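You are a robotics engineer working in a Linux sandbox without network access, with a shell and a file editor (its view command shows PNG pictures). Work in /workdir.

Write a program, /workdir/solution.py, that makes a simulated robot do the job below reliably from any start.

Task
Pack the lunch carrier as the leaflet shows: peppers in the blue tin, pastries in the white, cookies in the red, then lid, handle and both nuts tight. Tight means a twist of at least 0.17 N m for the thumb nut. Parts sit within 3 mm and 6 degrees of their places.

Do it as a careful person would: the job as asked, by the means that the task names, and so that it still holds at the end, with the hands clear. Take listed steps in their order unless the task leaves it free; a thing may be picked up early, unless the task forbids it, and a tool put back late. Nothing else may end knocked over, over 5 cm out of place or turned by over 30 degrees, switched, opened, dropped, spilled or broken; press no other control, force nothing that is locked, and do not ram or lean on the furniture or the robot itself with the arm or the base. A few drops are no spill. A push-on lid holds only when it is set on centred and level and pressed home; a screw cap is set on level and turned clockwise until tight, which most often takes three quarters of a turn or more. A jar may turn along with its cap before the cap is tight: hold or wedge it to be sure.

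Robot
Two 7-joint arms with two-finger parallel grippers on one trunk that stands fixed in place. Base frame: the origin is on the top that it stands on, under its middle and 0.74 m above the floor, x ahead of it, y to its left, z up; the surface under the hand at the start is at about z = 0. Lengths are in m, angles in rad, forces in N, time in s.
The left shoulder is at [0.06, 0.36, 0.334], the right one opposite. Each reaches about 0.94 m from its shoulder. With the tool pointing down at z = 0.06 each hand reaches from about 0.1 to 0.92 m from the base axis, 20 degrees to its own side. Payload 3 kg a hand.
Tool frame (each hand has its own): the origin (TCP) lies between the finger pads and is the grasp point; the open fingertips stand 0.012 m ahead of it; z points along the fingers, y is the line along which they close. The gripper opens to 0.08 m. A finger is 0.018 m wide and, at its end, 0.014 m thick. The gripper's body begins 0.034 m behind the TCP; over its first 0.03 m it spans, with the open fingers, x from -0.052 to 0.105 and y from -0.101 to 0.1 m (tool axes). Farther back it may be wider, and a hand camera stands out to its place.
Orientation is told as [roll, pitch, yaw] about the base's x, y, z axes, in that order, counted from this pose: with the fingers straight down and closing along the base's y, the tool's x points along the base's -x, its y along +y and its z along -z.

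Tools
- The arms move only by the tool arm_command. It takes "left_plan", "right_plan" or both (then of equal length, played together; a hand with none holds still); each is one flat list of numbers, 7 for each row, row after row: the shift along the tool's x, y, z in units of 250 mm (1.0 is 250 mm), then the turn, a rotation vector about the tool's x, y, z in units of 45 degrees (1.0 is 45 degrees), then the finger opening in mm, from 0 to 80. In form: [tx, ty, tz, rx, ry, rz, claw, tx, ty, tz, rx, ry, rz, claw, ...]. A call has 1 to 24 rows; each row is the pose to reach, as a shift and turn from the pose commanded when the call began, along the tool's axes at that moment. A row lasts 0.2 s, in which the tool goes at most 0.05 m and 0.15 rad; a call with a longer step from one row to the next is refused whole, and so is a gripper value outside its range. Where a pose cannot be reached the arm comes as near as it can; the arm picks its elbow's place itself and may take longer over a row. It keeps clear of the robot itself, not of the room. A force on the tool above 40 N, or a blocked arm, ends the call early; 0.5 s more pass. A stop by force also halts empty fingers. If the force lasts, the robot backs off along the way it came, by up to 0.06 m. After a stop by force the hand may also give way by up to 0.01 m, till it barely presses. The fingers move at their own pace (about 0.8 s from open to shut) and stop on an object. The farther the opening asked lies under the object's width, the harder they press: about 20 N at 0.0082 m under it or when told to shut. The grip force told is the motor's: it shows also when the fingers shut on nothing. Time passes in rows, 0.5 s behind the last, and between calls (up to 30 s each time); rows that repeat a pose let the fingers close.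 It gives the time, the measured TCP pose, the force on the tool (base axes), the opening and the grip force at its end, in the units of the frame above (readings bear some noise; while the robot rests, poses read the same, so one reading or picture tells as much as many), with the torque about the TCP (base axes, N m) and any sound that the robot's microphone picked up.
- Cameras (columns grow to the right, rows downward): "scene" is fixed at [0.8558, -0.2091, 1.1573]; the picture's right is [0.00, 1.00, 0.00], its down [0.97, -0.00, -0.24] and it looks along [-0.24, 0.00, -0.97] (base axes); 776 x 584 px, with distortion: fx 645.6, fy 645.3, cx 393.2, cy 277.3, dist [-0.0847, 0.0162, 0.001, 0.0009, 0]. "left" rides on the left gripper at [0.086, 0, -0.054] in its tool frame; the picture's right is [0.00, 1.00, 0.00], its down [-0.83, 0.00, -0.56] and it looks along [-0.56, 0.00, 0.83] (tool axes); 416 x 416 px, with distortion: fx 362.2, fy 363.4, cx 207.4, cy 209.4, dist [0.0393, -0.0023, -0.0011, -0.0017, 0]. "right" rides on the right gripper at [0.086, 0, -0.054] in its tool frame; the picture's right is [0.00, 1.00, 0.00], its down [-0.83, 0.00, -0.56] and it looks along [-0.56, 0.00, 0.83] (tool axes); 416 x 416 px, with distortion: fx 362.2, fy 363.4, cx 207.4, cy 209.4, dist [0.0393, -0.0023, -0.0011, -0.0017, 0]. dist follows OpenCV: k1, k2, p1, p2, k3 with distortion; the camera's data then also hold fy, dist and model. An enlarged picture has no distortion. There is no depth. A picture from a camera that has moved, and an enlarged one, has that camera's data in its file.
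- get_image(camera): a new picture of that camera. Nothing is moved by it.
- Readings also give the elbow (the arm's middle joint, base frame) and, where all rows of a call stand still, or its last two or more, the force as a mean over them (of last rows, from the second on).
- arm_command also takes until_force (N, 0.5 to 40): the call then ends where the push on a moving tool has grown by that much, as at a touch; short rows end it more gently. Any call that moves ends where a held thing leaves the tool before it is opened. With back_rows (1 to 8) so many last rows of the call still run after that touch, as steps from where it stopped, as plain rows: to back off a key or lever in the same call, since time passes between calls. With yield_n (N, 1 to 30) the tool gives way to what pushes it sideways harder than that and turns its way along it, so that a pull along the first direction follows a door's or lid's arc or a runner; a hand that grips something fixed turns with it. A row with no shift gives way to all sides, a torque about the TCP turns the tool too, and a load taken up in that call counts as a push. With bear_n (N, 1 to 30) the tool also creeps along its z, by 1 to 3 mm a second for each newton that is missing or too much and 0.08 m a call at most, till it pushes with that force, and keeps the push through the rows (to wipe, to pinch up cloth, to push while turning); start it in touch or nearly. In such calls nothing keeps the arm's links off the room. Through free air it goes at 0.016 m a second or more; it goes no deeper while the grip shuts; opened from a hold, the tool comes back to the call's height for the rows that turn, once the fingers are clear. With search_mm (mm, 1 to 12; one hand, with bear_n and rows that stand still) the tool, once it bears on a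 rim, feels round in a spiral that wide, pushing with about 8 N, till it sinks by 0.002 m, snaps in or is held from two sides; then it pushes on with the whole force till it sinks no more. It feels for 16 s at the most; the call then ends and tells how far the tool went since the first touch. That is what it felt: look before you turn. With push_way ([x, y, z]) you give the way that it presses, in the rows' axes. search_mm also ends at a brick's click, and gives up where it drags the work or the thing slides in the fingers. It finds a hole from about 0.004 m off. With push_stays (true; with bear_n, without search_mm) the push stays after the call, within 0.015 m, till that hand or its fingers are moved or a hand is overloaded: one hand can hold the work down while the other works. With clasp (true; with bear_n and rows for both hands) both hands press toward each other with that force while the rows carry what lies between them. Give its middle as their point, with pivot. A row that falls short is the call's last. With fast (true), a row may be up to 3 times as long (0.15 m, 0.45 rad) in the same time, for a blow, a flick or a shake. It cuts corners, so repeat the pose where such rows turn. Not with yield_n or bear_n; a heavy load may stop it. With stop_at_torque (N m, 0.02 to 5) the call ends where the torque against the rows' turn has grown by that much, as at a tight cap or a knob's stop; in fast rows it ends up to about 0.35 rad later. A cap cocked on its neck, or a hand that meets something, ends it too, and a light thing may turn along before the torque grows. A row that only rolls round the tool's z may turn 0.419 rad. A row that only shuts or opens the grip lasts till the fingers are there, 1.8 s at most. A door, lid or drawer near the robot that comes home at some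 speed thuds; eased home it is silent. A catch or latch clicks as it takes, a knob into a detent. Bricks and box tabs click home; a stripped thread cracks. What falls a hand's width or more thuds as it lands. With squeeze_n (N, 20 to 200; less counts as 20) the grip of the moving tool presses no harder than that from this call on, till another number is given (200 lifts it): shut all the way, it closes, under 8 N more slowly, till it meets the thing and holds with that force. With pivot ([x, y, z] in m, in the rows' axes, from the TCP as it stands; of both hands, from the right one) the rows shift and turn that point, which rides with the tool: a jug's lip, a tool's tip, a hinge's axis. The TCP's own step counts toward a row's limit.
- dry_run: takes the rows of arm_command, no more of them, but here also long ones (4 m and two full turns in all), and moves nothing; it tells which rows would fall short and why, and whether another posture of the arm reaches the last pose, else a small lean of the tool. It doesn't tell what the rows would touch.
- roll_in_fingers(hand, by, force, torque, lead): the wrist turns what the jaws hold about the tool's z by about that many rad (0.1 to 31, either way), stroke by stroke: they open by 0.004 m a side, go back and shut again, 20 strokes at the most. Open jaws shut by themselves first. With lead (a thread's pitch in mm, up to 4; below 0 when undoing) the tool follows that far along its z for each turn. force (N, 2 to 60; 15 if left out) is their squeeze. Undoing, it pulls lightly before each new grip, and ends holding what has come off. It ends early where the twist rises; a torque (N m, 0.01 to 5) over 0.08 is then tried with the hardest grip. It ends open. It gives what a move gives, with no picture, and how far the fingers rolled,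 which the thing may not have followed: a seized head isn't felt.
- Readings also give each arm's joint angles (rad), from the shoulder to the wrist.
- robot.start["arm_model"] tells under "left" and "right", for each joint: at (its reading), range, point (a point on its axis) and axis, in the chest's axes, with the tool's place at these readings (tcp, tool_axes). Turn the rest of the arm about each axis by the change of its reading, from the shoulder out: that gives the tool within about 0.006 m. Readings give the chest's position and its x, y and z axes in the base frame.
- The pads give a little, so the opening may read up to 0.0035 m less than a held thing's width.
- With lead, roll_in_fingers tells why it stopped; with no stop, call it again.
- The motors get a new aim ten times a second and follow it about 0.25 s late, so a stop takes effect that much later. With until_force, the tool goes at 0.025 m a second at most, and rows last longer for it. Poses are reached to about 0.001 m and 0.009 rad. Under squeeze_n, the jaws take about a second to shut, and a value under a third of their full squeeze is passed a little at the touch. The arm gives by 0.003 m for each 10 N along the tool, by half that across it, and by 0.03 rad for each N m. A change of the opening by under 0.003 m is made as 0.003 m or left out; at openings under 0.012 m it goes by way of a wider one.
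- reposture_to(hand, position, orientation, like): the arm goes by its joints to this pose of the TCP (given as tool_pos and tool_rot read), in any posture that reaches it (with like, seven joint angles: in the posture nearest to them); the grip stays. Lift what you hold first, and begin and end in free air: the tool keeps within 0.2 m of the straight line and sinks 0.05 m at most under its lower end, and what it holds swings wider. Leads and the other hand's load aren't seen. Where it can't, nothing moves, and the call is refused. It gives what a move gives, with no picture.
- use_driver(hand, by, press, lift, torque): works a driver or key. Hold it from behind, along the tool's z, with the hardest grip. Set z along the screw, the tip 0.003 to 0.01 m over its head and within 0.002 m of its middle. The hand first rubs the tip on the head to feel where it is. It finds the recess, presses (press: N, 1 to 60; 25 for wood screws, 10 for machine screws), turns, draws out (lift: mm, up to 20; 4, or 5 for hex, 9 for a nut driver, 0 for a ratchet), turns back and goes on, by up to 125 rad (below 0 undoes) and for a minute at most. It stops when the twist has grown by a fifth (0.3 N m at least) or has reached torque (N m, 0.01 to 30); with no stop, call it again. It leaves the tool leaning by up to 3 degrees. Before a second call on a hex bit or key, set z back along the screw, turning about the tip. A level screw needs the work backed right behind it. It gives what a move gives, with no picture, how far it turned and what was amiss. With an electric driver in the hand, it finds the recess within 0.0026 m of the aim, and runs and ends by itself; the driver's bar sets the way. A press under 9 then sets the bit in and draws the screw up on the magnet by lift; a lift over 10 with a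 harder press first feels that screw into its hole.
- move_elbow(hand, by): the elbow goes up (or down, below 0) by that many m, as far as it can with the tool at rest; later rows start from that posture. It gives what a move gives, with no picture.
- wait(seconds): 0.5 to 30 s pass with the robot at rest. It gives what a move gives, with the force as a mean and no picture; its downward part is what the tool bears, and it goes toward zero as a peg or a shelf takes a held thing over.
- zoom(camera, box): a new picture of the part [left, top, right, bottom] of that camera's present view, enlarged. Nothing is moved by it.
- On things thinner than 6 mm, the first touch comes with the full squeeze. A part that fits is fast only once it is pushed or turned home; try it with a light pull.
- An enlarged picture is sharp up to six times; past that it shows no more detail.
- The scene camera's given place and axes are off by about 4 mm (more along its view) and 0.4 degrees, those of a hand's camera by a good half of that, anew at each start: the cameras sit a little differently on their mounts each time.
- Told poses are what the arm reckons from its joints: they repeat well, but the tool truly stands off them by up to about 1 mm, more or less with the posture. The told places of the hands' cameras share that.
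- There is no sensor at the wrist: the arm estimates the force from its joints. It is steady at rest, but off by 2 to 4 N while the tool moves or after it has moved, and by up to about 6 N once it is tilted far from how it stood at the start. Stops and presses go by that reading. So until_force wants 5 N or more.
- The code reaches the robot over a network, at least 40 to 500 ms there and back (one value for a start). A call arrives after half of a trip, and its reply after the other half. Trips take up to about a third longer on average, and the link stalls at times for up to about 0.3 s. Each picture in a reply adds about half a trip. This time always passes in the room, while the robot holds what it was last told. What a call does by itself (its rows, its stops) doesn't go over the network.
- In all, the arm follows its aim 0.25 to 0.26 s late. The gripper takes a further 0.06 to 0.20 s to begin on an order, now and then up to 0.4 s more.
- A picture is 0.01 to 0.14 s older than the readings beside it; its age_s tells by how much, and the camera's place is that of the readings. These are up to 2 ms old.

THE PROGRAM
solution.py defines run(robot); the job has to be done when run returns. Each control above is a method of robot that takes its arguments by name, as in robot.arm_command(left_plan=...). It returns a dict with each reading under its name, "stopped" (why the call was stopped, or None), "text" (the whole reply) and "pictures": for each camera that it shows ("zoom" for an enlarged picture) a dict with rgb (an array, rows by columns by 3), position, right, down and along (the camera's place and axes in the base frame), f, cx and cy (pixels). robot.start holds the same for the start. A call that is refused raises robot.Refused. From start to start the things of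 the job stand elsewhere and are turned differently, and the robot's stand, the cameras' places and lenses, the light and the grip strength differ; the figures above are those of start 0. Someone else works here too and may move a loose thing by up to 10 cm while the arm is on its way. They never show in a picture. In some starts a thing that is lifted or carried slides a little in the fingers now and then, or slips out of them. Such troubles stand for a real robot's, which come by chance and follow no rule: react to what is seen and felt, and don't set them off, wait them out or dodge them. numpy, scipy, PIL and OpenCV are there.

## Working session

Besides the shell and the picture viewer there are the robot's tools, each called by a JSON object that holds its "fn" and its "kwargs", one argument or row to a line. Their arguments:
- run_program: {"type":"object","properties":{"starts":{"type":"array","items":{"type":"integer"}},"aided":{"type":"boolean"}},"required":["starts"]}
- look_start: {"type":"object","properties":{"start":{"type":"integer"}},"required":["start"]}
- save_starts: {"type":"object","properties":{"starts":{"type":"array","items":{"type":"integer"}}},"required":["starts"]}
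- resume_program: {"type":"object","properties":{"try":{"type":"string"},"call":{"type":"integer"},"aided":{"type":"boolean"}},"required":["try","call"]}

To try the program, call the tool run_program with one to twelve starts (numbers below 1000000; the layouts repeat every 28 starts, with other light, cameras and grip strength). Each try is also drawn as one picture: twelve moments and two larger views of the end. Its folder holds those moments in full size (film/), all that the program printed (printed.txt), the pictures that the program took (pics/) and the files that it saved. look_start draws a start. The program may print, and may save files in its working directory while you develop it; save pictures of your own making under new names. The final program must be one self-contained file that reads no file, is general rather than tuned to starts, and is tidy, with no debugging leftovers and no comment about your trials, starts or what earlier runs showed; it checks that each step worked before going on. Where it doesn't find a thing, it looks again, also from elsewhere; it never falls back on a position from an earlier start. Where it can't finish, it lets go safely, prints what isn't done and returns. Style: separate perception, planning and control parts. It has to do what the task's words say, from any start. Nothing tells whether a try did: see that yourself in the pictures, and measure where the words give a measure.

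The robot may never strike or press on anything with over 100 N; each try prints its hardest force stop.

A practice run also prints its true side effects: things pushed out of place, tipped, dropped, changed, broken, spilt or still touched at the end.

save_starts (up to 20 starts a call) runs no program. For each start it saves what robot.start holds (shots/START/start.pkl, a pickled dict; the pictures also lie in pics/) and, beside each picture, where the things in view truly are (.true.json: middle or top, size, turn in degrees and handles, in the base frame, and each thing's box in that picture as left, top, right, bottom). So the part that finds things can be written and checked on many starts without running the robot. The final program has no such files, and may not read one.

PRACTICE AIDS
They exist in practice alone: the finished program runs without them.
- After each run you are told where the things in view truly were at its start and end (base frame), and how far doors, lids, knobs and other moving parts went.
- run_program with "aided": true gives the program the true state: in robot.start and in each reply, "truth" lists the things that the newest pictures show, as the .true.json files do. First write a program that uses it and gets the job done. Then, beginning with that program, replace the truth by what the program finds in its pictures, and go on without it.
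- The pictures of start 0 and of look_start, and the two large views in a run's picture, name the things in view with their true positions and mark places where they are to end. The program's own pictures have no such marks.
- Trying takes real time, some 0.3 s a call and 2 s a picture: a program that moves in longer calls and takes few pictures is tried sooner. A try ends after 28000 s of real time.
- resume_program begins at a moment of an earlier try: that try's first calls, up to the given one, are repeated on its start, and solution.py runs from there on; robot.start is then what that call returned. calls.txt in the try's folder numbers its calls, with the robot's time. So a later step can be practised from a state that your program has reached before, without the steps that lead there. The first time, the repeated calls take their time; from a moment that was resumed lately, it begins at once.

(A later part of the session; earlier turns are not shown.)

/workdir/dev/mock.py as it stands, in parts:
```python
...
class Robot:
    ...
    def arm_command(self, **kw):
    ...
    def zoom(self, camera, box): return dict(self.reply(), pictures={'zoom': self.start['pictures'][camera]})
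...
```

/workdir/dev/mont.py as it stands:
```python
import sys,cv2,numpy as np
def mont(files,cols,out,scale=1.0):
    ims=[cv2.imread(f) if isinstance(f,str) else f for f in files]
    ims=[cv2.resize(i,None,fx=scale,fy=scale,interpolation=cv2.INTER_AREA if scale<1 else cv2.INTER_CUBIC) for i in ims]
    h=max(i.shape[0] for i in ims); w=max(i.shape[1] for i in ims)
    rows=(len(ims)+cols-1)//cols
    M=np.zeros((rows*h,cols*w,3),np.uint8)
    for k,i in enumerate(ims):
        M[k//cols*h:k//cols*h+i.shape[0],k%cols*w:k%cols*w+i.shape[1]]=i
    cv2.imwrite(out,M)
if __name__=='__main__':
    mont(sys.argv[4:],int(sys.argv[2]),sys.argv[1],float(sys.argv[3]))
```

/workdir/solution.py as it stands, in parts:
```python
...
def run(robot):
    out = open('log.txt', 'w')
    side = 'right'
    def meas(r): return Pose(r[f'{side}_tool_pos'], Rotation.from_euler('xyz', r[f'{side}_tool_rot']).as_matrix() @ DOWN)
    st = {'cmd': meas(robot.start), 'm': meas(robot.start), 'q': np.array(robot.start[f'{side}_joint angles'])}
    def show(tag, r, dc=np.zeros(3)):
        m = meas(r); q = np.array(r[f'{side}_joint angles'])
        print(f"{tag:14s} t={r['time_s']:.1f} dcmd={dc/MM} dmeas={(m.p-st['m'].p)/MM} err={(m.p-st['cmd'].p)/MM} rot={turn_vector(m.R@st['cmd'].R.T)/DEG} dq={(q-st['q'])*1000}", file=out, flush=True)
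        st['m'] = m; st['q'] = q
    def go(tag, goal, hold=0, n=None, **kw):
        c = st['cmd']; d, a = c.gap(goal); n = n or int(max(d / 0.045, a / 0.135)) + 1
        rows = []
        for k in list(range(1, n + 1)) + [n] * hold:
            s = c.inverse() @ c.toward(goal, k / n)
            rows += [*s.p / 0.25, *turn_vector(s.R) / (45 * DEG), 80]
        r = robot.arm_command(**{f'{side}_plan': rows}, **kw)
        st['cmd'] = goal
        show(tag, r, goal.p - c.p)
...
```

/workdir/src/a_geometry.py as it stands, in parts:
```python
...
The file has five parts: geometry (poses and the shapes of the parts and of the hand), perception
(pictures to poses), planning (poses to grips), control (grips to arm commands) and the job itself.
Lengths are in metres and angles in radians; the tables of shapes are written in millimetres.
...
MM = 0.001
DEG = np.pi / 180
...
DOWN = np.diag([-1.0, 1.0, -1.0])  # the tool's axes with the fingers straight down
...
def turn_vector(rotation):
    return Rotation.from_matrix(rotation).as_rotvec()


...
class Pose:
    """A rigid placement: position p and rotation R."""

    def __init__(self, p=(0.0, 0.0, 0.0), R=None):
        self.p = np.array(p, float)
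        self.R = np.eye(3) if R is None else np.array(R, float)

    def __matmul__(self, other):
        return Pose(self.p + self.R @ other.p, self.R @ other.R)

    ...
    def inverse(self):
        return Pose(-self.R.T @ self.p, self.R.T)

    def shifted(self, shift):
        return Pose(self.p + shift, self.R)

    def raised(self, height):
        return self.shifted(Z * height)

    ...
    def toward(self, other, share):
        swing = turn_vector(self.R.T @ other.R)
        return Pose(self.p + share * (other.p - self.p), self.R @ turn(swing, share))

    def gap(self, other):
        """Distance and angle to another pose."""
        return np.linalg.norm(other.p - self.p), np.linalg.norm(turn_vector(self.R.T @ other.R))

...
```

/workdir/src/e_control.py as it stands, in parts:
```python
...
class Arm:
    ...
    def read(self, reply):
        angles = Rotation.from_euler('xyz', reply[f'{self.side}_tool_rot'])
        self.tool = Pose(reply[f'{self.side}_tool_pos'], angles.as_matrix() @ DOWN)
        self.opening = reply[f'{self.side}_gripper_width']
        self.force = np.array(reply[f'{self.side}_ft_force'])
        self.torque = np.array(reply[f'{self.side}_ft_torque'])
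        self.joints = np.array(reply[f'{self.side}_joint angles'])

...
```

```bash
cd /workdir && cut -c1-170 runs/015_start10/log.txt; cut -c1-112 runs/015_start20/log.txt | sed -n '1,14p;28,50p'
```

```text
far            t=3.1 dcmd=[-143.   -38.2  -29.9] dmeas=[-143.3  -38.1  -29.8] err=[-0.3  0.1  0.1] rot=[-0.11 -0.23  0.13] dq=[  -66.  -393.    91.   597.    42.  -210. -
wait.5         t=4.3 dcmd=[0. 0. 0.] dmeas=[0.1 0.  0. ] err=[-0.2  0.1  0.1] rot=[-0.23 -0.11 -0.1 ] dq=[ 0.  2.  0. -2. -2.  4.  4.]
wait2          t=7.1 dcmd=[0. 0. 0.] dmeas=[ 0.  -0.1  0.1] err=[-0.2  0.   0.2] rot=[-0.23 -0.11 -0.1 ] dq=[0. 0. 0. 0. 0. 0. 0.]
x0.5           t=8.0 dcmd=[0.5 0.  0. ] dmeas=[0.  0.1 0. ] err=[-0.7  0.1  0.2] rot=[-0.23 -0.11 -0.1 ] dq=[0. 0. 0. 0. 0. 0. 0.]
x0.5           t=9.1 dcmd=[0.5 0.  0. ] dmeas=[ 1.4 -0.4  0.1] err=[ 0.2 -0.3  0.3] rot=[-0.23 -0.11 -0.1 ] dq=[-2.  4.  0. -5. -2.  1.  0.]
x0.5           t=10.0 dcmd=[0.5 0.  0. ] dmeas=[-0.1  0.   0. ] err=[-0.4 -0.3  0.3] rot=[-0.23 -0.11 -0.1 ] dq=[0. 0. 0. 0. 0. 0. 0.]
x1             t=11.0 dcmd=[1. 0. 0.] dmeas=[ 1.1  0.7 -0.4] err=[-0.3  0.4 -0.1] rot=[-0.23 -0.11 -0.1 ] dq=[ 0.  3.  0. -4.  0.  0.  0.]
x-0.5          t=11.9 dcmd=[-0.5  0.   0. ] dmeas=[0.  0.  0.1] err=[0.2 0.4 0. ] rot=[-0.23 -0.11 -0.1 ] dq=[0. 0. 0. 2. 0. 0. 0.]
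x-0.5          t=12.8 dcmd=[-0.5  0.   0. ] dmeas=[-0.7 -0.5  0.1] err=[ 0.  -0.1  0.1] rot=[-0.23 -0.11 -0.1 ] dq=[ 0. -2.  0.  2.  0.  0.  0.]
x-0.5          t=13.8 dcmd=[-0.5  0.   0. ] dmeas=[ 0.1  0.1 -0.1] err=[0.6 0.  0. ] rot=[-0.23 -0.11 -0.1 ] dq=[0. 0. 0. 0. 0. 0. 0.]
x-1            t=14.7 dcmd=[-1.  0.  0.] dmeas=[-1.6  0.4  0.1] err=[0.  0.4 0.1] rot=[-0.23 -0.11 -0.1 ] dq=[ 2. -3.  0.  3.  2. -1.  0.]
x3             t=15.7 dcmd=[3. 0. 0.] dmeas=[ 2.8 -0.8 -0.3] err=[-0.2 -0.4 -0.2] rot=[-0.23  0.   -0.1 ] dq=[-2.  7. -2. -8. -2.  1. -2.]
x-3            t=16.7 dcmd=[-3.  0.  0.] dmeas=[-2.9  0.6  0. ] err=[-0.1  0.2 -0.2] rot=[-0.23 -0.11 -0.1 ] dq=[ 2. -7.  2. 10.  2. -1.  2.]
y0.5           t=17.6 dcmd=[0.  0.5 0. ] dmeas=[ 0.1  0.  -0.1] err=[ 0.  -0.3 -0.3] rot=[-0.23 -0.11 -0.1 ] dq=[ 0.  0.  0. -2.  0.  0.  0.]
y0.5           t=18.6 dcmd=[0.  0.5 0. ] dmeas=[-0.6  0.7  0.2] err=[-0.6 -0.1 -0.1] rot=[-0.23 -0.11 -0.1 ] dq=[0. 0. 2. 2. 0. 0. 2.]
y0.5           t=19.6 dcmd=[0.  0.5 0. ] dmeas=[1.1 0.7 0. ] err=[ 0.5  0.1 -0.1] rot=[-0.23 -0.11 -0.1 ] dq=[ 0.  2.  0. -3. -2.  1.  1.]
y1             t=20.5 dcmd=[0. 1. 0.] dmeas=[-0.8  0.9 -0.1] err=[-0.3  0.  -0.2] rot=[-0.23 -0.11 -0.1 ] dq=[ 1.  0.  1.  0.  0. -1.  2.]
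y-0.5          t=21.4 dcmd=[ 0.  -0.5  0. ] dmeas=[ 0.1 -0.1  0.1] err=[-0.2  0.4 -0.1] rot=[-0.23 -0.11 -0.1 ] dq=[ 0.  0. -1.  0.  0.  0.  0.]
y-0.5          t=22.4 dcmd=[ 0.  -0.5  0. ] dmeas=[ 0.4 -0.8  0. ] err=[ 0.2  0.1 -0.1] rot=[-0.23 -0.11 -0.1 ] dq=[-1.  0.  0.  0.  0.  0. -2.]
y-0.5          t=23.4 dcmd=[ 0.  -0.5  0. ] dmeas=[-0.7 -0.6 -0.1] err=[-0.5  0.  -0.2] rot=[-0.23 -0.11 -0.1 ] dq=[ 0. -2.  0.  3.  2.  0. -1.]
y-1            t=24.4 dcmd=[ 0. -1.  0.] dmeas=[ 0.6 -0.8 -0.1] err=[ 0.1  0.2 -0.3] rot=[-0.23 -0.11 -0.1 ] dq=[ 0.  0. -2. -2.  0.  0. -2.]
y3             t=25.3 dcmd=[0. 3. 0.] dmeas=[0.2 2.6 0.1] err=[ 0.3 -0.2 -0.2] rot=[-0.23 -0.11 -0.1 ] dq=[ 1.  3.  3. -3. -2.  1.  5.]
y-3            t=26.3 dcmd=[ 0. -3.  0.] dmeas=[-0.5 -2.9 -0.1] err=[-0.2 -0.1 -0.3] rot=[-0.23 -0.11 -0.1 ] dq=[-1. -5. -3.  5.  2. -1. -5.]
wait2          t=29.0 dcmd=[0. 0. 0.] dmeas=[0.  0.1 0.1] err=[-0.2  0.  -0.2] rot=[-0.23 -0.11 -0.1 ] dq=[0. 2. 0. 0. 0. 0. 0.]
y1 hold3       t=30.6 dcmd=[0. 1. 0.] dmeas=[ 0.2  1.3 -0.2] err=[ 0.   0.3 -0.4] rot=[-0.23 -0.11 -0.1 ] dq=[ 0.  2.  2. -2. -2.  0.  3.]
y-1 hold3      t=32.1 dcmd=[ 0. -1.  0.] dmeas=[-0.1 -1.4  0.1] err=[-0.1 -0.1 -0.3] rot=[-0.23 -0.11 -0.1 ] dq=[ 0. -2. -2.  2.  2.  0. -3.]
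y2 hold3       t=33.7 dcmd=[0. 2. 0.] dmeas=[0.4 2.  0.2] err=[ 0.3 -0.1 -0.1] rot=[-0.23 -0.11 -0.1 ] dq=[ 1.  3.  2. -5. -2.  0.  3.]
y-2 hold3      t=35.2 dcmd=[ 0. -2.  0.] dmeas=[ 0.  -1.2 -0.1] err=[ 0.3  0.7 -0.2] rot=[-0.23 -0.11 -0.1 ] dq=[-1. -3. -2.  3.  0.  0. -1.]
down4          t=36.2 dcmd=[ 0.  0. -4.] dmeas=[-1.  -0.7 -3.4] err=[-0.7  0.   0.4] rot=[-0.23 -0.11 -0.1 ] dq=[  0.   3.   0.   7.   0. -11.   0.]
down4          t=37.2 dcmd=[ 0.  0. -4.] dmeas=[-0.1  0.  -4.2] err=[-0.8  0.   0.2] rot=[-0.23  0.   -0.1 ] dq=[ 0.  7.  0.  5. -2. -9.  0.]
down4          t=38.1 dcmd=[ 0.  0. -4.] dmeas=[ 0.1  0.2 -4.4] err=[-0.7  0.2 -0.2] rot=[-0.23  0.   -0.1 ] dq=[  0.   7.   2.   4.   0. -12.   1.]
down15 feel    t=39.5 dcmd=[  0.   0. -15.] dmeas=[  0.7   0.1 -14.7] err=[0.  0.3 0.1] rot=[-0.23 -0.11 -0.1 ] dq=[  0.  25.   0.  14.  -7. -38.   4.]
down15 feel    t=41.2 dcmd=[  0.   0. -15.] dmeas=[ -0.5  -0.2 -14.9] err=[-0.5  0.1  0.2] rot=[-0.23 -0.11 -0.1 ] dq=[ -2.  26.   0.  14.  -5. -40.   5.]
up             t=42.1 dcmd=[ 0.  0. 42.] dmeas=[-0.1 -0.2 41.9] err=[-0.6 -0.1  0.1] rot=[-0.11 -0.11 -0.1 ] dq=[  0. -72.  -2. -40.  16. 110. -12.]
down30         t=43.1 dcmd=[  0.   0. -30.] dmeas=[  0.4   0.4 -30.5] err=[-0.2  0.3 -0.4] rot=[-0.23 -0.11 -0.05] dq=[  0.  51.   2.  29. -11. -79.   9.]
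down10 n4      t=44.6 dcmd=[  0.   0. -10.] dmeas=[-0.1 -0.3 -9.1] err=[-0.3  0.   0.5] rot=[-0.23 -0.11 -0.1 ] dq=[  0.  16.   0.   9.  -3. -26.   1.]
up             t=45.6 dcmd=[ 0.  0. 40.] dmeas=[-0.2  0.2 39.6] err=[-0.5  0.2  0.1] rot=[-0.11 -0.11 -0.1 ] dq=[  0. -65.   0. -40.  14. 105. -10.]
down30         t=46.5 dcmd=[  0.   0. -30.] dmeas=[  0.6   0.1 -29.7] err=[0.1 0.3 0.4] rot=[-0.23 -0.11 -0.1 ] dq=[  0.  49.   0.  30. -11. -79.   9.]
down10 n4      t=48.1 dcmd=[  0.   0. -10.] dmeas=[ -0.6  -0.3 -10. ] err=[-0.5  0.   0.4] rot=[-0.23 -0.11 -0.1 ] dq=[  0.  18.   1.  10.  -3. -26.   1.]
up             t=49.0 dcmd=[ 0.  1. 40.] dmeas=[-0.5  1.2 40.3] err=[-1.   0.2  0.7] rot=[-0.11 -0.11 -0.1 ] dq=[  2. -69.   0. -40.  14. 106.  -8.]
down30         t=50.0 dcmd=[  0.   0. -30.] dmeas=[  0.5   0.  -31.3] err=[-0.5  0.2 -0.6] rot=[-0.23 -0.11 -0.1 ] dq=[ -2.  53.   0.  31. -11. -82.   8.]
down10 n4      t=51.5 dcmd=[  0.   0. -10.] dmeas=[ 0.   0.2 -9.3] err=[-0.5  0.4  0.1] rot=[-0.23 -0.11 -0.1 ] dq=[  0.  16.   2.   7.  -3. -24.   4.]
up             t=52.5 dcmd=[ 1. -1. 40.] dmeas=[ 1.6 -1.7 40.3] err=[ 0.1 -0.3  0.4] rot=[-0.11 -0.11 -0.1 ] dq=[ -2. -65.  -3. -41.  14. 105. -16.]
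down30         t=53.4 dcmd=[  0.   0. -30.] dmeas=[  0.    0.6 -30.5] err=[ 0.1  0.3 -0.1] rot=[-0.23 -0.11 -0.1 ] dq=[  0.  51.   1.  31. -12. -79.  11.]
down10 n4      t=55.0 dcmd=[  0.   0. -10.] dmeas=[-0.3  0.  -9.8] err=[-0.2  0.3  0.1] rot=[-0.23 -0.11 -0.1 ] dq=[  0.  15.   0.   9.  -4. -26.   1.]
still          t=56.0 dcmd=[0. 0. 0.] dmeas=[-0.1  0.  -0.1] err=[-0.3  0.3  0. ] rot=[-0.23 -0.11 -0.1 ] dq=[0. 2. 0. 0. 0. 0. 0.]
still          t=56.9 dcmd=[0. 0. 0.] dmeas=[0. 0. 0.] err=[-0.3  0.3  0. ] rot=[-0.23 -0.11 -0.1 ] dq=[0. 0. 0. 0. 0. 0. 0.]
still          t=57.8 dcmd=[0. 0. 0.] dmeas=[0. 0. 0.] err=[-0.3  0.3  0. ] rot=[-0.23 -0.11 -0.1 ] dq=[0. 0. 0. 0. 0. 0. 0.]
far            t=3.0 dcmd=[-28.   89.5 -43.1] dmeas=[-28.8  89.5 -43.4] err=[-0.8  0.  -0.3] rot=[-0.11 -0.11  0
wait.5         t=4.2 dcmd=[0. 0. 0.] dmeas=[0.3 0.  0.4] err=[-0.5  0.   0.1] rot=[ 0.   -0.11  0.01] dq=[ 0.  0
wait2          t=6.9 dcmd=[0. 0. 0.] dmeas=[0. 0. 0.] err=[-0.5  0.   0.1] rot=[ 0.   -0.11  0.01] dq=[0. 0. 0. 
x0.5           t=7.7 dcmd=[0.5 0.  0. ] dmeas=[1.4 0.1 0.1] err=[0.4 0.1 0.2] rot=[-0.11 -0.11  0.01] dq=[-2.  4
x0.5           t=8.6 dcmd=[0.5 0.  0. ] dmeas=[-0.1  0.  -0.1] err=[-0.2  0.1  0.1] rot=[ 0.   -0.11  0.01] dq=[
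x0.5           t=9.5 dcmd=[0.5 0.  0. ] dmeas=[0. 0. 0.] err=[-0.7  0.1  0.1] rot=[ 0.   -0.11  0.01] dq=[0. 0. 
x1             t=10.4 dcmd=[1. 0. 0.] dmeas=[1.5 0.2 0.1] err=[-0.2  0.3  0.2] rot=[-0.11 -0.11 -0.1 ] dq=[-2.  
x-0.5          t=11.2 dcmd=[-0.5  0.   0. ] dmeas=[0. 0. 0.] err=[0.3 0.3 0.2] rot=[ 0.   -0.11  0.01] dq=[0. 0.
x-0.5          t=12.1 dcmd=[-0.5  0.   0. ] dmeas=[-0.6 -0.7  0.1] err=[ 0.2 -0.4  0.3] rot=[-0.   -0.11 -0.1 ] 
x-0.5          t=13.0 dcmd=[-0.5  0.   0. ] dmeas=[-1.   0.6 -0.3] err=[-0.3  0.2  0. ] rot=[-0.11 -0.11  0.01] 
x-1            t=13.8 dcmd=[-1.  0.  0.] dmeas=[-0.8 -0.1 -0.1] err=[-0.1  0.1 -0.1] rot=[ 0.   -0.11  0.01] dq=
x3             t=14.7 dcmd=[3. 0. 0.] dmeas=[3.  0.1 0.1] err=[-0.1  0.2  0. ] rot=[-0.11 -0.11 -0.1 ] dq=[ -2. 
x-3            t=15.6 dcmd=[-3.  0.  0.] dmeas=[-3.  -0.2  0. ] err=[-0.1  0.   0. ] rot=[ 0.   -0.11  0.01] dq=
y0.5           t=16.5 dcmd=[0.  0.5 0. ] dmeas=[ 0.1 -0.1  0. ] err=[ 0.  -0.6  0. ] rot=[ 0.   -0.11  0.01] dq=
y-2 hold3      t=32.8 dcmd=[ 0. -2.  0.] dmeas=[ 0.4 -1.9  0.1] err=[ 0.1  0.1 -0.3] rot=[ 0.   -0.11  0.01] dq=
down4          t=33.7 dcmd=[ 0.  0. -4.] dmeas=[-0.1  0.3 -4. ] err=[ 0.   0.4 -0.3] rot=[-0.11 -0.11  0.01] dq=
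down4          t=34.6 dcmd=[ 0.  0. -4.] dmeas=[-0.3 -0.2 -3.9] err=[-0.3  0.2 -0.2] rot=[-0.11 -0.11  0.01] dq=
down4          t=35.4 dcmd=[ 0.  0. -4.] dmeas=[ 0.2  0.  -4.3] err=[-0.1  0.2 -0.5] rot=[-0.11 -0.11  0.01] dq=
down15 feel    t=36.7 dcmd=[  0.   0. -15.] dmeas=[  0.1  -0.3 -14.7] err=[ 0.  -0.1 -0.2] rot=[-0.11 -0.11 -0.1
down15 feel    t=38.4 dcmd=[  0.   0. -15.] dmeas=[ -0.1   0.2 -14.5] err=[-0.1  0.1  0.3] rot=[ 0.   -0.11  0.0
up             t=39.2 dcmd=[ 0.  0. 42.] dmeas=[-0.6  0.1 42. ] err=[-0.7  0.2  0.3] rot=[-0.   -0.11 -0.1 ] dq=
down30         t=40.1 dcmd=[  0.   0. -30.] dmeas=[  0.5  -0.1 -30.3] err=[-0.2  0.1 -0. ] rot=[-0.11 -0.11  0.0
down10 n4      t=41.6 dcmd=[  0.   0. -10.] dmeas=[ -0.3   0.  -10.1] err=[-0.5  0.1 -0.1] rot=[-0.11 -0.11  0.0
up             t=42.4 dcmd=[ 0.  0. 40.] dmeas=[-0.3  0.  40.1] err=[-0.8  0.1  0. ] rot=[-0.   -0.11 -0.1 ] dq=
down30         t=43.3 dcmd=[  0.   0. -30.] dmeas=[  0.5  -0.2 -30.2] err=[-0.3 -0.1 -0.2] rot=[-0.11 -0.11  0.0
down10 n4      t=44.8 dcmd=[  0.   0. -10.] dmeas=[-0.1  0.  -9.9] err=[-0.4 -0.1 -0.1] rot=[-0.11 -0.11  0.01] 
up             t=45.6 dcmd=[ 0.  1. 40.] dmeas=[ 0.1  1.2 40.2] err=[-0.3  0.1  0.1] rot=[-0.   -0.11 -0.1 ] dq=
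down30         t=46.5 dcmd=[  0.   0. -30.] dmeas=[  0.1  -0.5 -30.1] err=[-0.2 -0.4 -0. ] rot=[-0.11 -0.11  0.0
down10 n4      t=48.0 dcmd=[  0.   0. -10.] dmeas=[  0.3   0.4 -10.2] err=[ 0.1  0.  -0.2] rot=[-0.11 -0.11  0.0
up             t=48.8 dcmd=[ 1. -1. 40.] dmeas=[ 0.9 -0.8 40.2] err=[0.  0.2 0. ] rot=[-0.   -0.11 -0.1 ] dq=[ -
down30         t=49.7 dcmd=[  0.   0. -30.] dmeas=[  0.3  -0.4 -30.2] err=[ 0.3 -0.2 -0.2] rot=[-0.11 -0.11 -0.1
down10 n4      t=51.2 dcmd=[  0.   0. -10.] dmeas=[-0.5  0.3 -9.7] err=[-0.2  0.1  0.1] rot=[-0.11 -0.11  0.01] 
still          t=52.0 dcmd=[0. 0. 0.] dmeas=[0.  0.  0.2] err=[-0.2  0.1  0.3] rot=[ 0.   -0.11  0.01] dq=[0. 0.
still          t=52.9 dcmd=[0. 0. 0.] dmeas=[0. 0. 0.] err=[-0.2  0.1  0.3] rot=[ 0.   -0.11  0.01] dq=[0. 0. 0.
still          t=53.8 dcmd=[0. 0. 0.] dmeas=[0. 0. 0.] err=[-0.2  0.1  0.3] rot=[ 0.   -0.11  0.01] dq=[0. 0. 0.
```

```bash
cd /workdir && cat src/a_geometry.py > solution.py && cat >> solution.py <<'EOF'

np.set_printoptions(precision=2, suppress=True, linewidth=200)
def run(robot):
    out = open('log.txt', 'w')
    side = 'right'
    def meas(r): return Pose(r[f'{side}_tool_pos'], Rotation.from_euler('xyz', r[f'{side}_tool_rot']).as_matrix() @ DOWN)
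    st = {'cmd': meas(robot.start)}
    def go(goal):
        c = st['cmd']; d, a = c.gap(goal); n = int(max(d / 0.045, a / 0.135)) + 1
        rows = []
        for k in list(range(1, n + 1)):
            s = c.inverse() @ c.toward(goal, k / n)
            rows += [*s.p / 0.25, *turn_vector(s.R) / (45 * DEG), 80]
        r = robot.arm_command(**{f'{side}_plan': rows})
        st['cmd'] = goal
        r = robot.zoom(camera=side, box=[150, 150, 266, 266])
        pic = r['pictures']['zoom']
        print(repr(dict(cmd=goal.p.tolist(), meas=list(r[f'{side}_tool_pos']), pos=list(pic['position']), along=list(pic['along']), right=list(pic['right']), down=list(pic['down']), f=pic['f'], q=list(r[f'{side}_joint angles']))), file=out, flush=True)
    P = Pose((0.67, -0.25, 0.17), DOWN)
    go(P.raised(0.05)); go(P); go(P)
    for k in range(10): go(st['cmd'].shifted(X * 0.4 * MM))
    for k in range(10): go(st['cmd'].shifted(Y * 0.4 * MM))
    for k in range(5): go(st['cmd'].shifted(-(X + Y) * 0.8 * MM))
EOF
```

```text
(no output)
```

{"fn": "run_program", "kwargs": {
  "starts": [10]
}}

```text
start 10: the program crashed; ended at 2 s after 2 calls; force stops 0; side effects: none; picture: runs/016_start10/film.png
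truly, at the start (base frame, m): carrier frame middle [0.47, -0.08, 0.082], turned 90.0 degrees; blue food tin middle [0.636, -0.246, 0.036], turned 45.0 degrees; white food tin middle [0.611, -0.514, 0.03], turned -33.0 degrees; red food tin middle [0.403, -0.296, 0.026], turned -14.0 degrees; stuffed pepper middle [0.662, 0.053, 0.029], turned -100.0 degrees; stuffed pepper middle [0.651, 0.162, 0.029], turned -125.0 degrees; stuffed pepper middle [0.639, 0.327, 0.029], turned -42.0 degrees; stuffed pepper middle [0.535, 0.308, 0.029], turned 1.0 degrees; coiled pastry middle [0.555, 0.085, 0.019], turned 90.0 degrees; coiled pastry middle [0.554, 0.196, 0.019], turned 159.0 degrees; syrup cookie middle [0.478, 0.08, 0.019], turned 90.0 degrees; syrup cookie middle [0.478, 0.158, 0.019], turned 90.0 degrees; syrup cookie middle [0.46, 0.222, 0.019], turned -154.0 degrees; syrup cookie middle [0.503, 0.387, 0.011], turned -82.0 degrees; carrier lid middle [0.411, -0.463, 0.021], turned 113.0 degrees; carrier handle middle [0.385, 0.136, 0.03], turned 108.0 degrees
truly, at the end (base frame, m): carrier frame middle [0.47, -0.08, 0.082], turned 90.0 degrees; blue food tin middle [0.636, -0.246, 0.036], turned 45.0 degrees; white food tin middle [0.611, -0.514, 0.03], turned -33.0 degrees; red food tin middle [0.403, -0.296, 0.026], turned -14.0 degrees; stuffed pepper middle [0.662, 0.053, 0.029], turned -100.0 degrees; stuffed pepper middle [0.651, 0.162, 0.029], turned -125.0 degrees; stuffed pepper middle [0.639, 0.327, 0.029], turned -42.0 degrees; stuffed pepper middle [0.535, 0.308, 0.029], turned 1.0 degrees; coiled pastry middle [0.555, 0.085, 0.019], turned 90.0 degrees; coiled pastry middle [0.554, 0.196, 0.019], turned 159.0 degrees; syrup cookie middle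 [0.478, 0.08, 0.019], turned 90.0 degrees; syrup cookie middle [0.478, 0.158, 0.019], turned 90.0 degrees; syrup cookie middle [0.46, 0.222, 0.019], turned -154.0 degrees; syrup cookie middle [0.503, 0.387, 0.011], turned -82.0 degrees; carrier lid middle [0.411, -0.463, 0.021], turned 113.0 degrees; carrier handle middle [0.385, 0.136, 0.03], turned 108.0 degrees
Traceback (most recent call last):
  File "solution.py", line 365, in run
    go(P.raised(0.05)); go(P); go(P)
    ~~^^^^^^^^^^^^^^^^
  File "solution.py", line 363, in go
    print(repr(dict(cmd=goal.p.tolist(), meas=list(r[f'{side}_tool_pos']), pos=list(pic['position']), along=list(pic['along']), right=list(pic['right']), down=list(pic['down']), f=pic['f'], q=list(r[f'{side}_joint angles']))), file=out, flush=True)
                                                   ~^^^^^^^^^^^^^^^^^^^^
KeyError: 'right_tool_pos'
```

```bash
cd /workdir && sed -i "s/        r = robot.zoom(camera=side, box=\[150, 150, 266, 266\])/        z = robot.zoom(camera=side, box=[150, 150, 266, 266])/; s/pic = r\['pictures'\]\['zoom'\]/pic = z['pictures']['zoom']/" solution.py && tail -12 solution.py
```

```text
            s = c.inverse() @ c.toward(goal, k / n)
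            rows += [*s.p / 0.25, *turn_vector(s.R) / (45 * DEG), 80]
        r = robot.arm_command(**{f'{side}_plan': rows})
        st['cmd'] = goal
        z = robot.zoom(camera=side, box=[150, 150, 266, 266])
        pic = z['pictures']['zoom']
        print(repr(dict(cmd=goal.p.tolist(), meas=list(r[f'{side}_tool_pos']), pos=list(pic['position']), along=list(pic['along']), right=list(pic['right']), down=list(pic['down']), f=pic['f'], q=list(r[f'{side}_joint angles']))), file=out, flush=True)
    P = Pose((0.67, -0.25, 0.17), DOWN)
    go(P.raised(0.05)); go(P); go(P)
    for k in range(10): go(st['cmd'].shifted(X * 0.4 * MM))
    for k in range(10): go(st['cmd'].shifted(Y * 0.4 * MM))
    for k in range(5): go(st['cmd'].shifted(-(X + Y) * 0.8 * MM))
```

{"fn": "run_program", "kwargs": {
  "starts": [10]
}}

```text
start 10: the program ran to its end; ended at 38 s after 56 calls; force stops 0; side effects: none; picture: runs/017_start10/film.png
truly, at the start (base frame, m): carrier frame middle [0.47, -0.08, 0.082], turned 90.0 degrees; blue food tin middle [0.636, -0.246, 0.036], turned 45.0 degrees; white food tin middle [0.611, -0.514, 0.03], turned -33.0 degrees; red food tin middle [0.403, -0.296, 0.026], turned -14.0 degrees; stuffed pepper middle [0.662, 0.053, 0.029], turned -100.0 degrees; stuffed pepper middle [0.651, 0.162, 0.029], turned -125.0 degrees; stuffed pepper middle [0.639, 0.327, 0.029], turned -42.0 degrees; stuffed pepper middle [0.535, 0.308, 0.029], turned 1.0 degrees; coiled pastry middle [0.555, 0.085, 0.019], turned 90.0 degrees; coiled pastry middle [0.554, 0.196, 0.019], turned 159.0 degrees; syrup cookie middle [0.478, 0.08, 0.019], turned 90.0 degrees; syrup cookie middle [0.478, 0.158, 0.019], turned 90.0 degrees; syrup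 cookie middle [0.46, 0.222, 0.019], turned -154.0 degrees; syrup cookie middle [0.503, 0.387, 0.011], turned -82.0 degrees; carrier lid middle [0.411, -0.463, 0.021], turned 113.0 degrees; carrier handle middle [0.385, 0.136, 0.03], turned 108.0 degrees
truly, at the end (base frame, m): carrier frame middle [0.47, -0.08, 0.082], turned 90.0 degrees; blue food tin middle [0.636, -0.246, 0.036], turned 45.0 degrees; white food tin middle [0.611, -0.514, 0.03], turned -33.0 degrees; red food tin middle [0.403, -0.296, 0.026], turned -14.0 degrees; stuffed pepper middle [0.662, 0.053, 0.029], turned -100.0 degrees; stuffed pepper middle [0.651, 0.162, 0.029], turned -125.0 degrees; stuffed pepper middle [0.639, 0.327, 0.029], turned -42.0 degrees; stuffed pepper middle [0.535, 0.308, 0.029], turned 1.0 degrees; coiled pastry middle [0.555, 0.085, 0.019], turned 90.0 degrees; coiled pastry middle [0.554, 0.196, 0.019], turned 159.0 degrees; syrup cookie middle [0.478, 0.08, 0.019], turned 90.0 degrees; syrup cookie middle [0.478, 0.158, 0.019], turned 90.0 degrees; syrup cookie middle [0.46, 0.222, 0.019], turned -154.0 degrees; syrup cookie middle [0.503, 0.387, 0.011], turned -82.0 degrees; carrier lid middle [0.411, -0.463, 0.021], turned 113.0 degrees; carrier handle middle [0.385, 0.136, 0.03], turned 108.0 degrees
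```

```bash
cd /workdir && cat > dev/t10.py <<'EOF'
exec(open('/workdir/dev/lib.py').read())
np.set_printoptions(precision=2, suppress=True)
d='runs/017_start10'
L=[eval(l) for l in open(d+'/log.txt')]
fs=[f for f in sorted(glob.glob(d+'/pics/*.png')) if '000_' not in f]
print(len(L),len(fs))
ims=[cv2.GaussianBlur(cv2.imread(f,0).astype(np.float32),(0,0),1.5) for f in fs]
def cam(l): return Pose(l['pos'], np.c_[l['right'],l['down'],l['along']])
c0=cam(L[2]); f=L[2]['f']
pt=c0.p+c0.R[:,2]*(0.011-c0.p[2])/c0.R[2,2]
print(pt, np.linalg.norm(pt-c0.p))
def px(c):
    s=c.inverse()(pt); return s[:2]/s[2]*f
k=np.linalg.norm(pt-c0.p)/f/MM
A=[]
for i in range(1,len(L)):
    w=np.eye(2,3,dtype=np.float32)
    _,w=cv2.findTransformECC(ims[2],ims[i],w,cv2.MOTION_TRANSLATION)
    told=(px(cam(L[i]))-px(c0))*k
    cm=(px(c0.shifted(np.array(L[i]['cmd'])-L[2]['cmd']))-px(c0))*k
    print(i,'seen',w[:,2]*k,'told',told,'cmd',cm)
    A.append(np.r_[w[:,2]*k-told,w[:,2]*k-cm])
print(np.std(A,0))
EOF
python3 dev/t10.py
```

```text
28 28
[ 0.73 -0.25  0.01] 0.25864611215627337
1 seen [-0.01  0.02] told [-0.1   0.03] cmd [0. 0.]
2 seen [0. 0.] told [0. 0.] cmd [0. 0.]
3 seen [-0.02 -0.23] told [-0.3  -0.46] cmd [ 0.   -0.33]
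4 seen [-0.02 -0.27] told [-0.3  -0.48] cmd [ 0.   -0.66]
5 seen [ 0.02 -0.6 ] told [-0.34 -1.58] cmd [ 0.   -0.99]
6 seen [ 0.02 -0.62] told [-0.34 -1.64] cmd [ 0.01 -1.33]
7 seen [ 0.   -0.62] told [-0.35 -1.64] cmd [ 0.01 -1.66]
8 seen [ 0.09 -1.02] told [ 0.07 -2.41] cmd [ 0.01 -2.  ]
9 seen [ 0.08 -1.02] told [-0.05 -2.41] cmd [ 0.01 -2.33]
10 seen [ 0.08 -1.02] told [-0.05 -2.41] cmd [ 0.01 -2.66]
11 seen [-0.05 -1.25] told [-0.6  -3.06] cmd [ 0.01 -3.  ]
12 seen [ 0.18 -1.4 ] told [ 0.29 -3.72] cmd [ 0.01 -3.34]
13 seen [-0.04 -1.24] told [-0.51 -3.12] cmd [-0.39 -3.34]
14 seen [-0.18 -1.45] told [-1.04 -3.81] cmd [-0.79 -3.34]
15 seen [-0.15 -1.48] told [-1.02 -3.85] cmd [-1.2  -3.34]
16 seen [-0.36 -1.29] told [-2.02 -3.55] cmd [-1.6  -3.34]
17 seen [-0.36 -1.29] told [-2.02 -3.63] cmd [-2.   -3.34]
18 seen [-0.36 -1.29] told [-2.02 -3.62] cmd [-2.41 -3.34]
19 seen [-0.59 -1.35] told [-3.01 -3.63] cmd [-2.81 -3.34]
20 seen [-0.59 -1.33] told [-3.01 -3.65] cmd [-3.21 -3.34]
21 seen [-0.58 -1.34] told [-3.01 -3.65] cmd [-3.62 -3.35]
22 seen [-0.91 -1.37] told [-4.48 -3.69] cmd [-4.02 -3.35]
23 seen [-0.78 -1.17] told [-3.76 -3.33] cmd [-3.21 -2.67]
24 seen [-0.44 -0.84] told [-2.23 -2.15] cmd [-2.4 -2. ]
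25 seen [-0.29 -0.62] told [-1.63 -1.26] cmd [-1.6  -1.33]
26 seen [-0.19 -0.36] told [-0.92 -0.67] cmd [-0.8  -0.66]
27 seen [-0.08 -0.05] told [-0.24 -0.09] cmd [-0.  0.]
[1.01 0.86 1.06 0.76]
```

```bash
cd /workdir && grep -n "===== 6" -A45 runs/014_start26/log.txt | cut -c1-330 | grep -v "^.*pick\b" | tail -32; echo; grep "===== 1" -A45 runs/014_start20/log.txt | cut -c1-330 | tail -34
```

```text
206-[ 134  196.2]  fit032 check_load | white tin p=[ 638.24 -541.59   32.79] yaw=142.4 tilt=1.3 q=0.88 d=[-0.09  0.96  0.63] r=[ 0.93 -0.22  0.05] slips  
208-[ 134  196.2] lower right white tin 
209-[ 135  199.1]     arm {'right_plan': 10} r [ 514.8 -166.6  216.7] F[ 0.1 -0.1 -1.7] Tz-0.17 w3.2/29.7  
210-[ 136  199.1] gauge right  blue tin 
211-[ 136  199.1]  fit033 gauge | white tin p=[ 460.85 -168.35  174.11] yaw=97.3 tilt=1.2 q=0.53 d=[ 1.16 -0.21 -5.24] r=[-1.13 -0.3   5.82] | blue tin p=[ 460.88 -168.02    3.52] yaw=91.3 tilt=0.2 q=0.77 d=[ 1.08  0.3  -0.02] r=[ 0.   -0.01  0.14] slips  
212-[ 136  199.1] gauge -> load in tool [-0.31 52.98 43.82] nominal [ 0.  55.8 39. ] rot [ 1.35  0.71 -5.6 ] cpu 0.1
213-[ 137  200.4]     arm {'right_plan': 2} r [ 514.9 -173.   186.2] F[ 0.  -0.1  0.5] Tz-0.07 w3.2/29.9  
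214-[ 138  201.2]     arm {'right_plan': 1} r [ 514.  -172.4  187.2] F[ 0.3 -0.5 -0.5] Tz-0.11 w3.2/30.2  
215-[ 139  201.9]     arm {'right_plan': 1} r [ 514.1 -172.5  186.1] F[-0.9 -0.3 -1.3] Tz-0.07 w3.2/30.1  
216-[ 141  204.5]     arm {'left_plan': 9} l [330.   59.4 364.8] F[-1.2 -1.6  0.1] Tz-0.06 w42.2/0.1  
217-[ 142  204.5] gauge right  frame 
218-[ 142  204.5]  fit034 gauge | white tin p=[ 460.37 -166.27  143.48] yaw=92.1 tilt=0.6 q=0.44 d=[-1.05  0.74  0.57] r=[-0.28 -0.21  0.34] | frame p=[ 460.44 -167.97   -0.06] yaw=91.5 tilt=0.0 q=0.66 d=[-0.27 -0.09 -0.01] r=[ 0.01 -0.   -0.13] slips [[0.2, 0.3], [-0.2, -0.4]] 
219-[ 142  204.5] gauge -> load in tool [-0.83 53.96 43.28] nominal [ 0.  55.8 39. ] rot [ 1.56  0.99 -5.95] cpu 0.1
220-[ 143  205.7]     arm {'right_plan': 1} r [ 515.4 -174.1  183.1] F[ 0.4  0.9 -1.6] Tz-0.2 w3.2/30.3  
221-[ 144  206.5]     arm {'right_plan': 1} r [ 515.3 -174.1  182.7] F[ 0.  -0.3 -1.6] Tz-0.17 w3.2/29.7  
222-[ 145  207.3]     arm {'right_plan': 1} r [ 515.2 -174.1  182.5] F[-0.2  0.5 -1.5] Tz-0.15 w3.2/30.3  
223-[ 146  208.4]     arm {'right_plan': 1, 'until_force': 6.0} r [ 515.  -173.6  169.2] F[-0.3  0.3 -0.4] Tz-0.11 w3.2/29.9  
224-[ 147  208.4] gauge right  frame 
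225-[ 147  208.4]  fit035 gauge | white tin p=[ 459.83 -166.4   127.35] yaw=91.0 tilt=1.3 q=0.52 d=[-0.74  0.93 -0.02] r=[ 1.25 -0.62 -0.69] | frame p=[ 462.7  -165.31   -0.05] yaw=94.7 tilt=0.0 q=0.73 d=[2.25 2.66 0.  ] r=[-0.   -0.01  3.25] slips  
226-[ 147  208.4] gauge -> load in tool [-2.47 54.45 43.32] nominal [ 0.  55.8 39. ] rot [ 2.15 -0.28 -5.28] cpu 0.1
227-[ 148  209.5]     arm {'right_plan': 1} r [ 514.7 -173.9  189.3] F[ 0.6  0.8 -1.7] Tz-0.11 w3.2/30.2  
228-[ 149  210.3]     arm {'right_plan': 1} r [ 519.1 -167.   185.1] F[-0.4 -0.6 -2.1] Tz-0.16 w3.2/30.1  
229-[ 150  211.1]     arm {'right_plan': 1} r [ 518.9 -168.5  185.2] F[-0.7  0.  -0.1] Tz-0.13 w3.2/29.8  
230-[ 151  211.9]     arm {'right_plan': 1} r [ 518.4 -167.7  185.9] F[-0.3 -0.3 -0.2] Tz-0.07 w3.2/30.0  
231-[ 153  214.5]     arm {'left_plan': 9} l [593.7  62.6 363.8] F[0.5 1.9 0.2] Tz-0.01 w42.2/0.0  
232-[ 154  214.5] gauge right  frame 
233-[ 154  214.5]  fit036 gauge | white tin p=[ 463.36 -166.52  144.48] yaw=94.6 tilt=1.0 q=0.44 d=[ 1.11 -0.79 -0.  ] r=[-0.57  0.57 -0.03] | frame p=[ 461.47 -164.35   -0.07] yaw=94.1 tilt=0.0 q=0.39 d=[-1.24  0.97 -0.02] r=[-0.01 -0.01 -0.58] slips [[-0.3, -0.4], [0.8, 0.1]] 
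234-[ 154  214.5] gauge -> load in tool [-1.35 53.66 43.29] nominal [ 0.  55.8 39. ] rot [ 1.57  0.27 -5.24] cpu 0.2
235-[ 155  215.7]     arm {'right_plan': 1} r [ 515.8 -167.1  182.4] F[ 0.3 -0.6 -1.6] Tz0.01 w3.2/30.0  
236-[ 156  216.5]     arm {'right_plan': 1} r [ 515.9 -167.1  182.9] F[ 0.1 -0.3 -1.3] Tz-0.01 w3.2/29.8  
237-[ 157  217.3]     arm {'right_plan': 1} r [ 516.6 -166.4  182.9] F[-0.1 -0.4 -2. ] Tz-0.03 w3.2/29.9  
238-[ 158  218.4]     arm {'right_plan': 1, 'until_force': 6.0} r [ 516.5 -167.   169.4] F[0.6 1.9 2.5] Tz-0.05 w3.4/30.1  

[  31   67.5]  fit005 check_load | blue tin p=[ 621.17 -338.68   32.81] yaw=76.3 tilt=0.7 q=0.85 d=[0.49 0.11 0.71] r=[ 0.45  0.21 -0.06] slips  
[  31   67.5] pick -> True cpu 0.2
[  31   67.5] lower right blue tin 
[  32   72.0]     arm {'right_plan': 17, 'left_plan': 17} l [598.   30.5 361.4] F[ 0.1 -2.5  0.3] Tz0.0 w80.0/0.1 r [ 408.4 -196.   230.3] F[ 2.8 -0.4 -1.5] Tz-0.15 w3.9/23.2  
[  33   72.0] gauge right  frame 
[  33   72.0]  fit006 gauge | blue tin p=[ 464.15 -197.77  178.19] yaw=88.9 tilt=0.6 q=0.68 d=[ 0.01  0.34 -1.62] r=[-0.3   0.6   1.34] | frame p=[ 465.07 -195.17   -0.09] yaw=88.1 tilt=0.1 q=0.61 d=[ 0.32  1.5  -0.02] r=[0.05 0.03 0.36] slips  
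[  33   72.0] gauge -> load in tool [ -1.04 -55.04  52.88] nominal [  0.  -55.8  51. ] rot [-1.41 -0.19 -1.53] cpu 0.1
[  34   73.4]     arm {'right_plan': 2} r [ 408.8 -192.6  183.6] F[ 1.7  0.3 -0.8] Tz-0.1 w3.9/22.8  
[  35   74.2]     arm {'right_plan': 1} r [ 408.6 -192.7  183.3] F[ 1.9  0.6 -1. ] Tz-0.09 w3.9/22.9  
[  36   75.1]     arm {'right_plan': 1} r [ 408.6 -192.5  183.8] F[ 3.   1.5 -1.3] Tz-0.12 w3.9/23.0  
[  38   77.9]     arm {'left_plan': 9} l [333.   32.2 362.7] F[ 2.6 -3.2 -0.6] Tz-0.01 w80.0/0.1  
[  39   77.9] gauge right  frame 
[  39   77.9]  fit007 gauge | blue tin p=[ 464.17 -195.41  133.72] yaw=87.2 tilt=0.6 q=0.74 d=[-0.62  0.13  1.46] r=[-0.23 -0.1  -0.7 ] | frame p=[ 464.15 -195.43   -0.24] yaw=87.9 tilt=0.2 q=0.58 d=[-0.8  -0.41 -0.17] r=[ 0.12  0.1  -0.13] slips [[0.3, -0.6], [-0.0, -1.3]] 
[  39   77.9] gauge -> load in tool [ -0.94 -54.53  51.41] nominal [  0.  -55.8  51. ] rot [-1.31  0.04 -0.83] cpu 0.2
[  40   79.3]     arm {'right_plan': 1} r [ 408.8 -194.2  179. ] F[ 4.1  1.  -1. ] Tz-0.19 w3.9/22.7  
[  41   80.2]     arm {'right_plan': 1} r [ 409.3 -193.2  179.4] F[ 3.6  0.3 -0.4] Tz-0.22 w3.9/22.9  
[  42   81.1]     arm {'right_plan': 1} r [ 408.4 -194.1  178.9] F[ 3.9  0.8 -0.2] Tz-0.14 w3.9/22.9  
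[  43   82.3]     arm {'right_plan': 1, 'until_force': 6.0} r [ 408.3 -193.6  165.1] F[ 2.7 -2.1  0.5] Tz-0.2 w3.9/23.2  
[  44   82.3] gauge right  frame 
[  44   82.3]  fit008 gauge | blue tin p=[ 464.63 -195.63  112.69] yaw=87.9 tilt=0.6 q=0.79 d=[ 0.64 -0.89 -2.28] r=[ 0.34  0.01 -0.28] | frame p=[ 462.38 -192.63   -0.06] yaw=88.3 tilt=0.1 q=0.63 d=[-1.73  2.81  0.01] r=[-0.01  0.03  0.38] slips  
[  44   82.3] gauge -> load in tool [ -0.34 -55.14  53.69] nominal [  0.  -55.8  51. ] rot [-1.33 -0.29 -0.55] cpu 0.1
[  45   83.7]     arm {'right_plan': 1} r [ 407.7 -193.3  185.4] F[ 2.2 -2.2 -1. ] Tz-0.2 w3.9/23.1  
[  46   84.5]     arm {'right_plan': 1} r [ 406.  -190.3  184.5] F[ 1.4 -3.2 -1.2] Tz-0.25 w3.9/23.0  
[  47   85.4]     arm {'right_plan': 1} r [ 405.7 -190.4  184. ] F[ 0.9 -2.7 -1.3] Tz-0.18 w3.9/23.1  
[  48   86.2]     arm {'right_plan': 1} r [ 406.6 -191.4  184.3] F[ 0.7 -2.6 -0.9] Tz-0.17 w3.9/23.2  
[  50   89.0]     arm {'left_plan': 9} l [594.3  35.6 364.2] F[ 0.7 -3.2 -0.8] Tz-0.06 w80.0/0.0  
[  51   89.0] gauge right  frame 
[  51   89.0]  fit009 gauge | blue tin p=[ 462.32 -192.29  133.49] yaw=88.7 tilt=0.3 q=0.74 d=[-0.73  0.97  1.49] r=[-0.1  -0.01  0.34] | frame p=[ 462.72 -193.53   -0.17] yaw=87.9 tilt=0.1 q=0.50 d=[ 0.25 -0.91 -0.1 ] r=[ 0.01 -0.07 -0.4 ] slips [[0.0, -0.7], [0.3, -0.2]] 
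[  51   89.0] gauge -> load in tool [ -1.21 -54.43  52.19] nominal [  0.  -55.8  51. ] rot [-1.31 -0.2  -0.89] cpu 0.2
[  52   90.4]     arm {'right_plan': 1} r [ 406.7 -191.4  180.2] F[ 0.7 -2.2  0.1] Tz0.04 w3.9/22.8  
[  53   91.3]     arm {'right_plan': 1} r [ 407.3 -192.2  179.5] F[ 0.1 -1.6 -0.2] Tz0.02 w3.9/22.5  
[  54   92.2]     arm {'right_plan': 1} r [ 407.7 -191.4  180. ] F[-0.3 -2.7 -0.8] Tz-0.01 w3.9/22.7  
[  55   93.6]     arm {'right_plan': 1, 'until_force': 6.0} r [ 407.4 -192.4  172.5] F[ 1.  -4.2 -0.7] Tz-0.16 w3.9/22.6 l changed by as much as was asked; the commanded pose now lies on the row's line, as far along as the tool got 
[  56   93.6] gauge right  frame 
```

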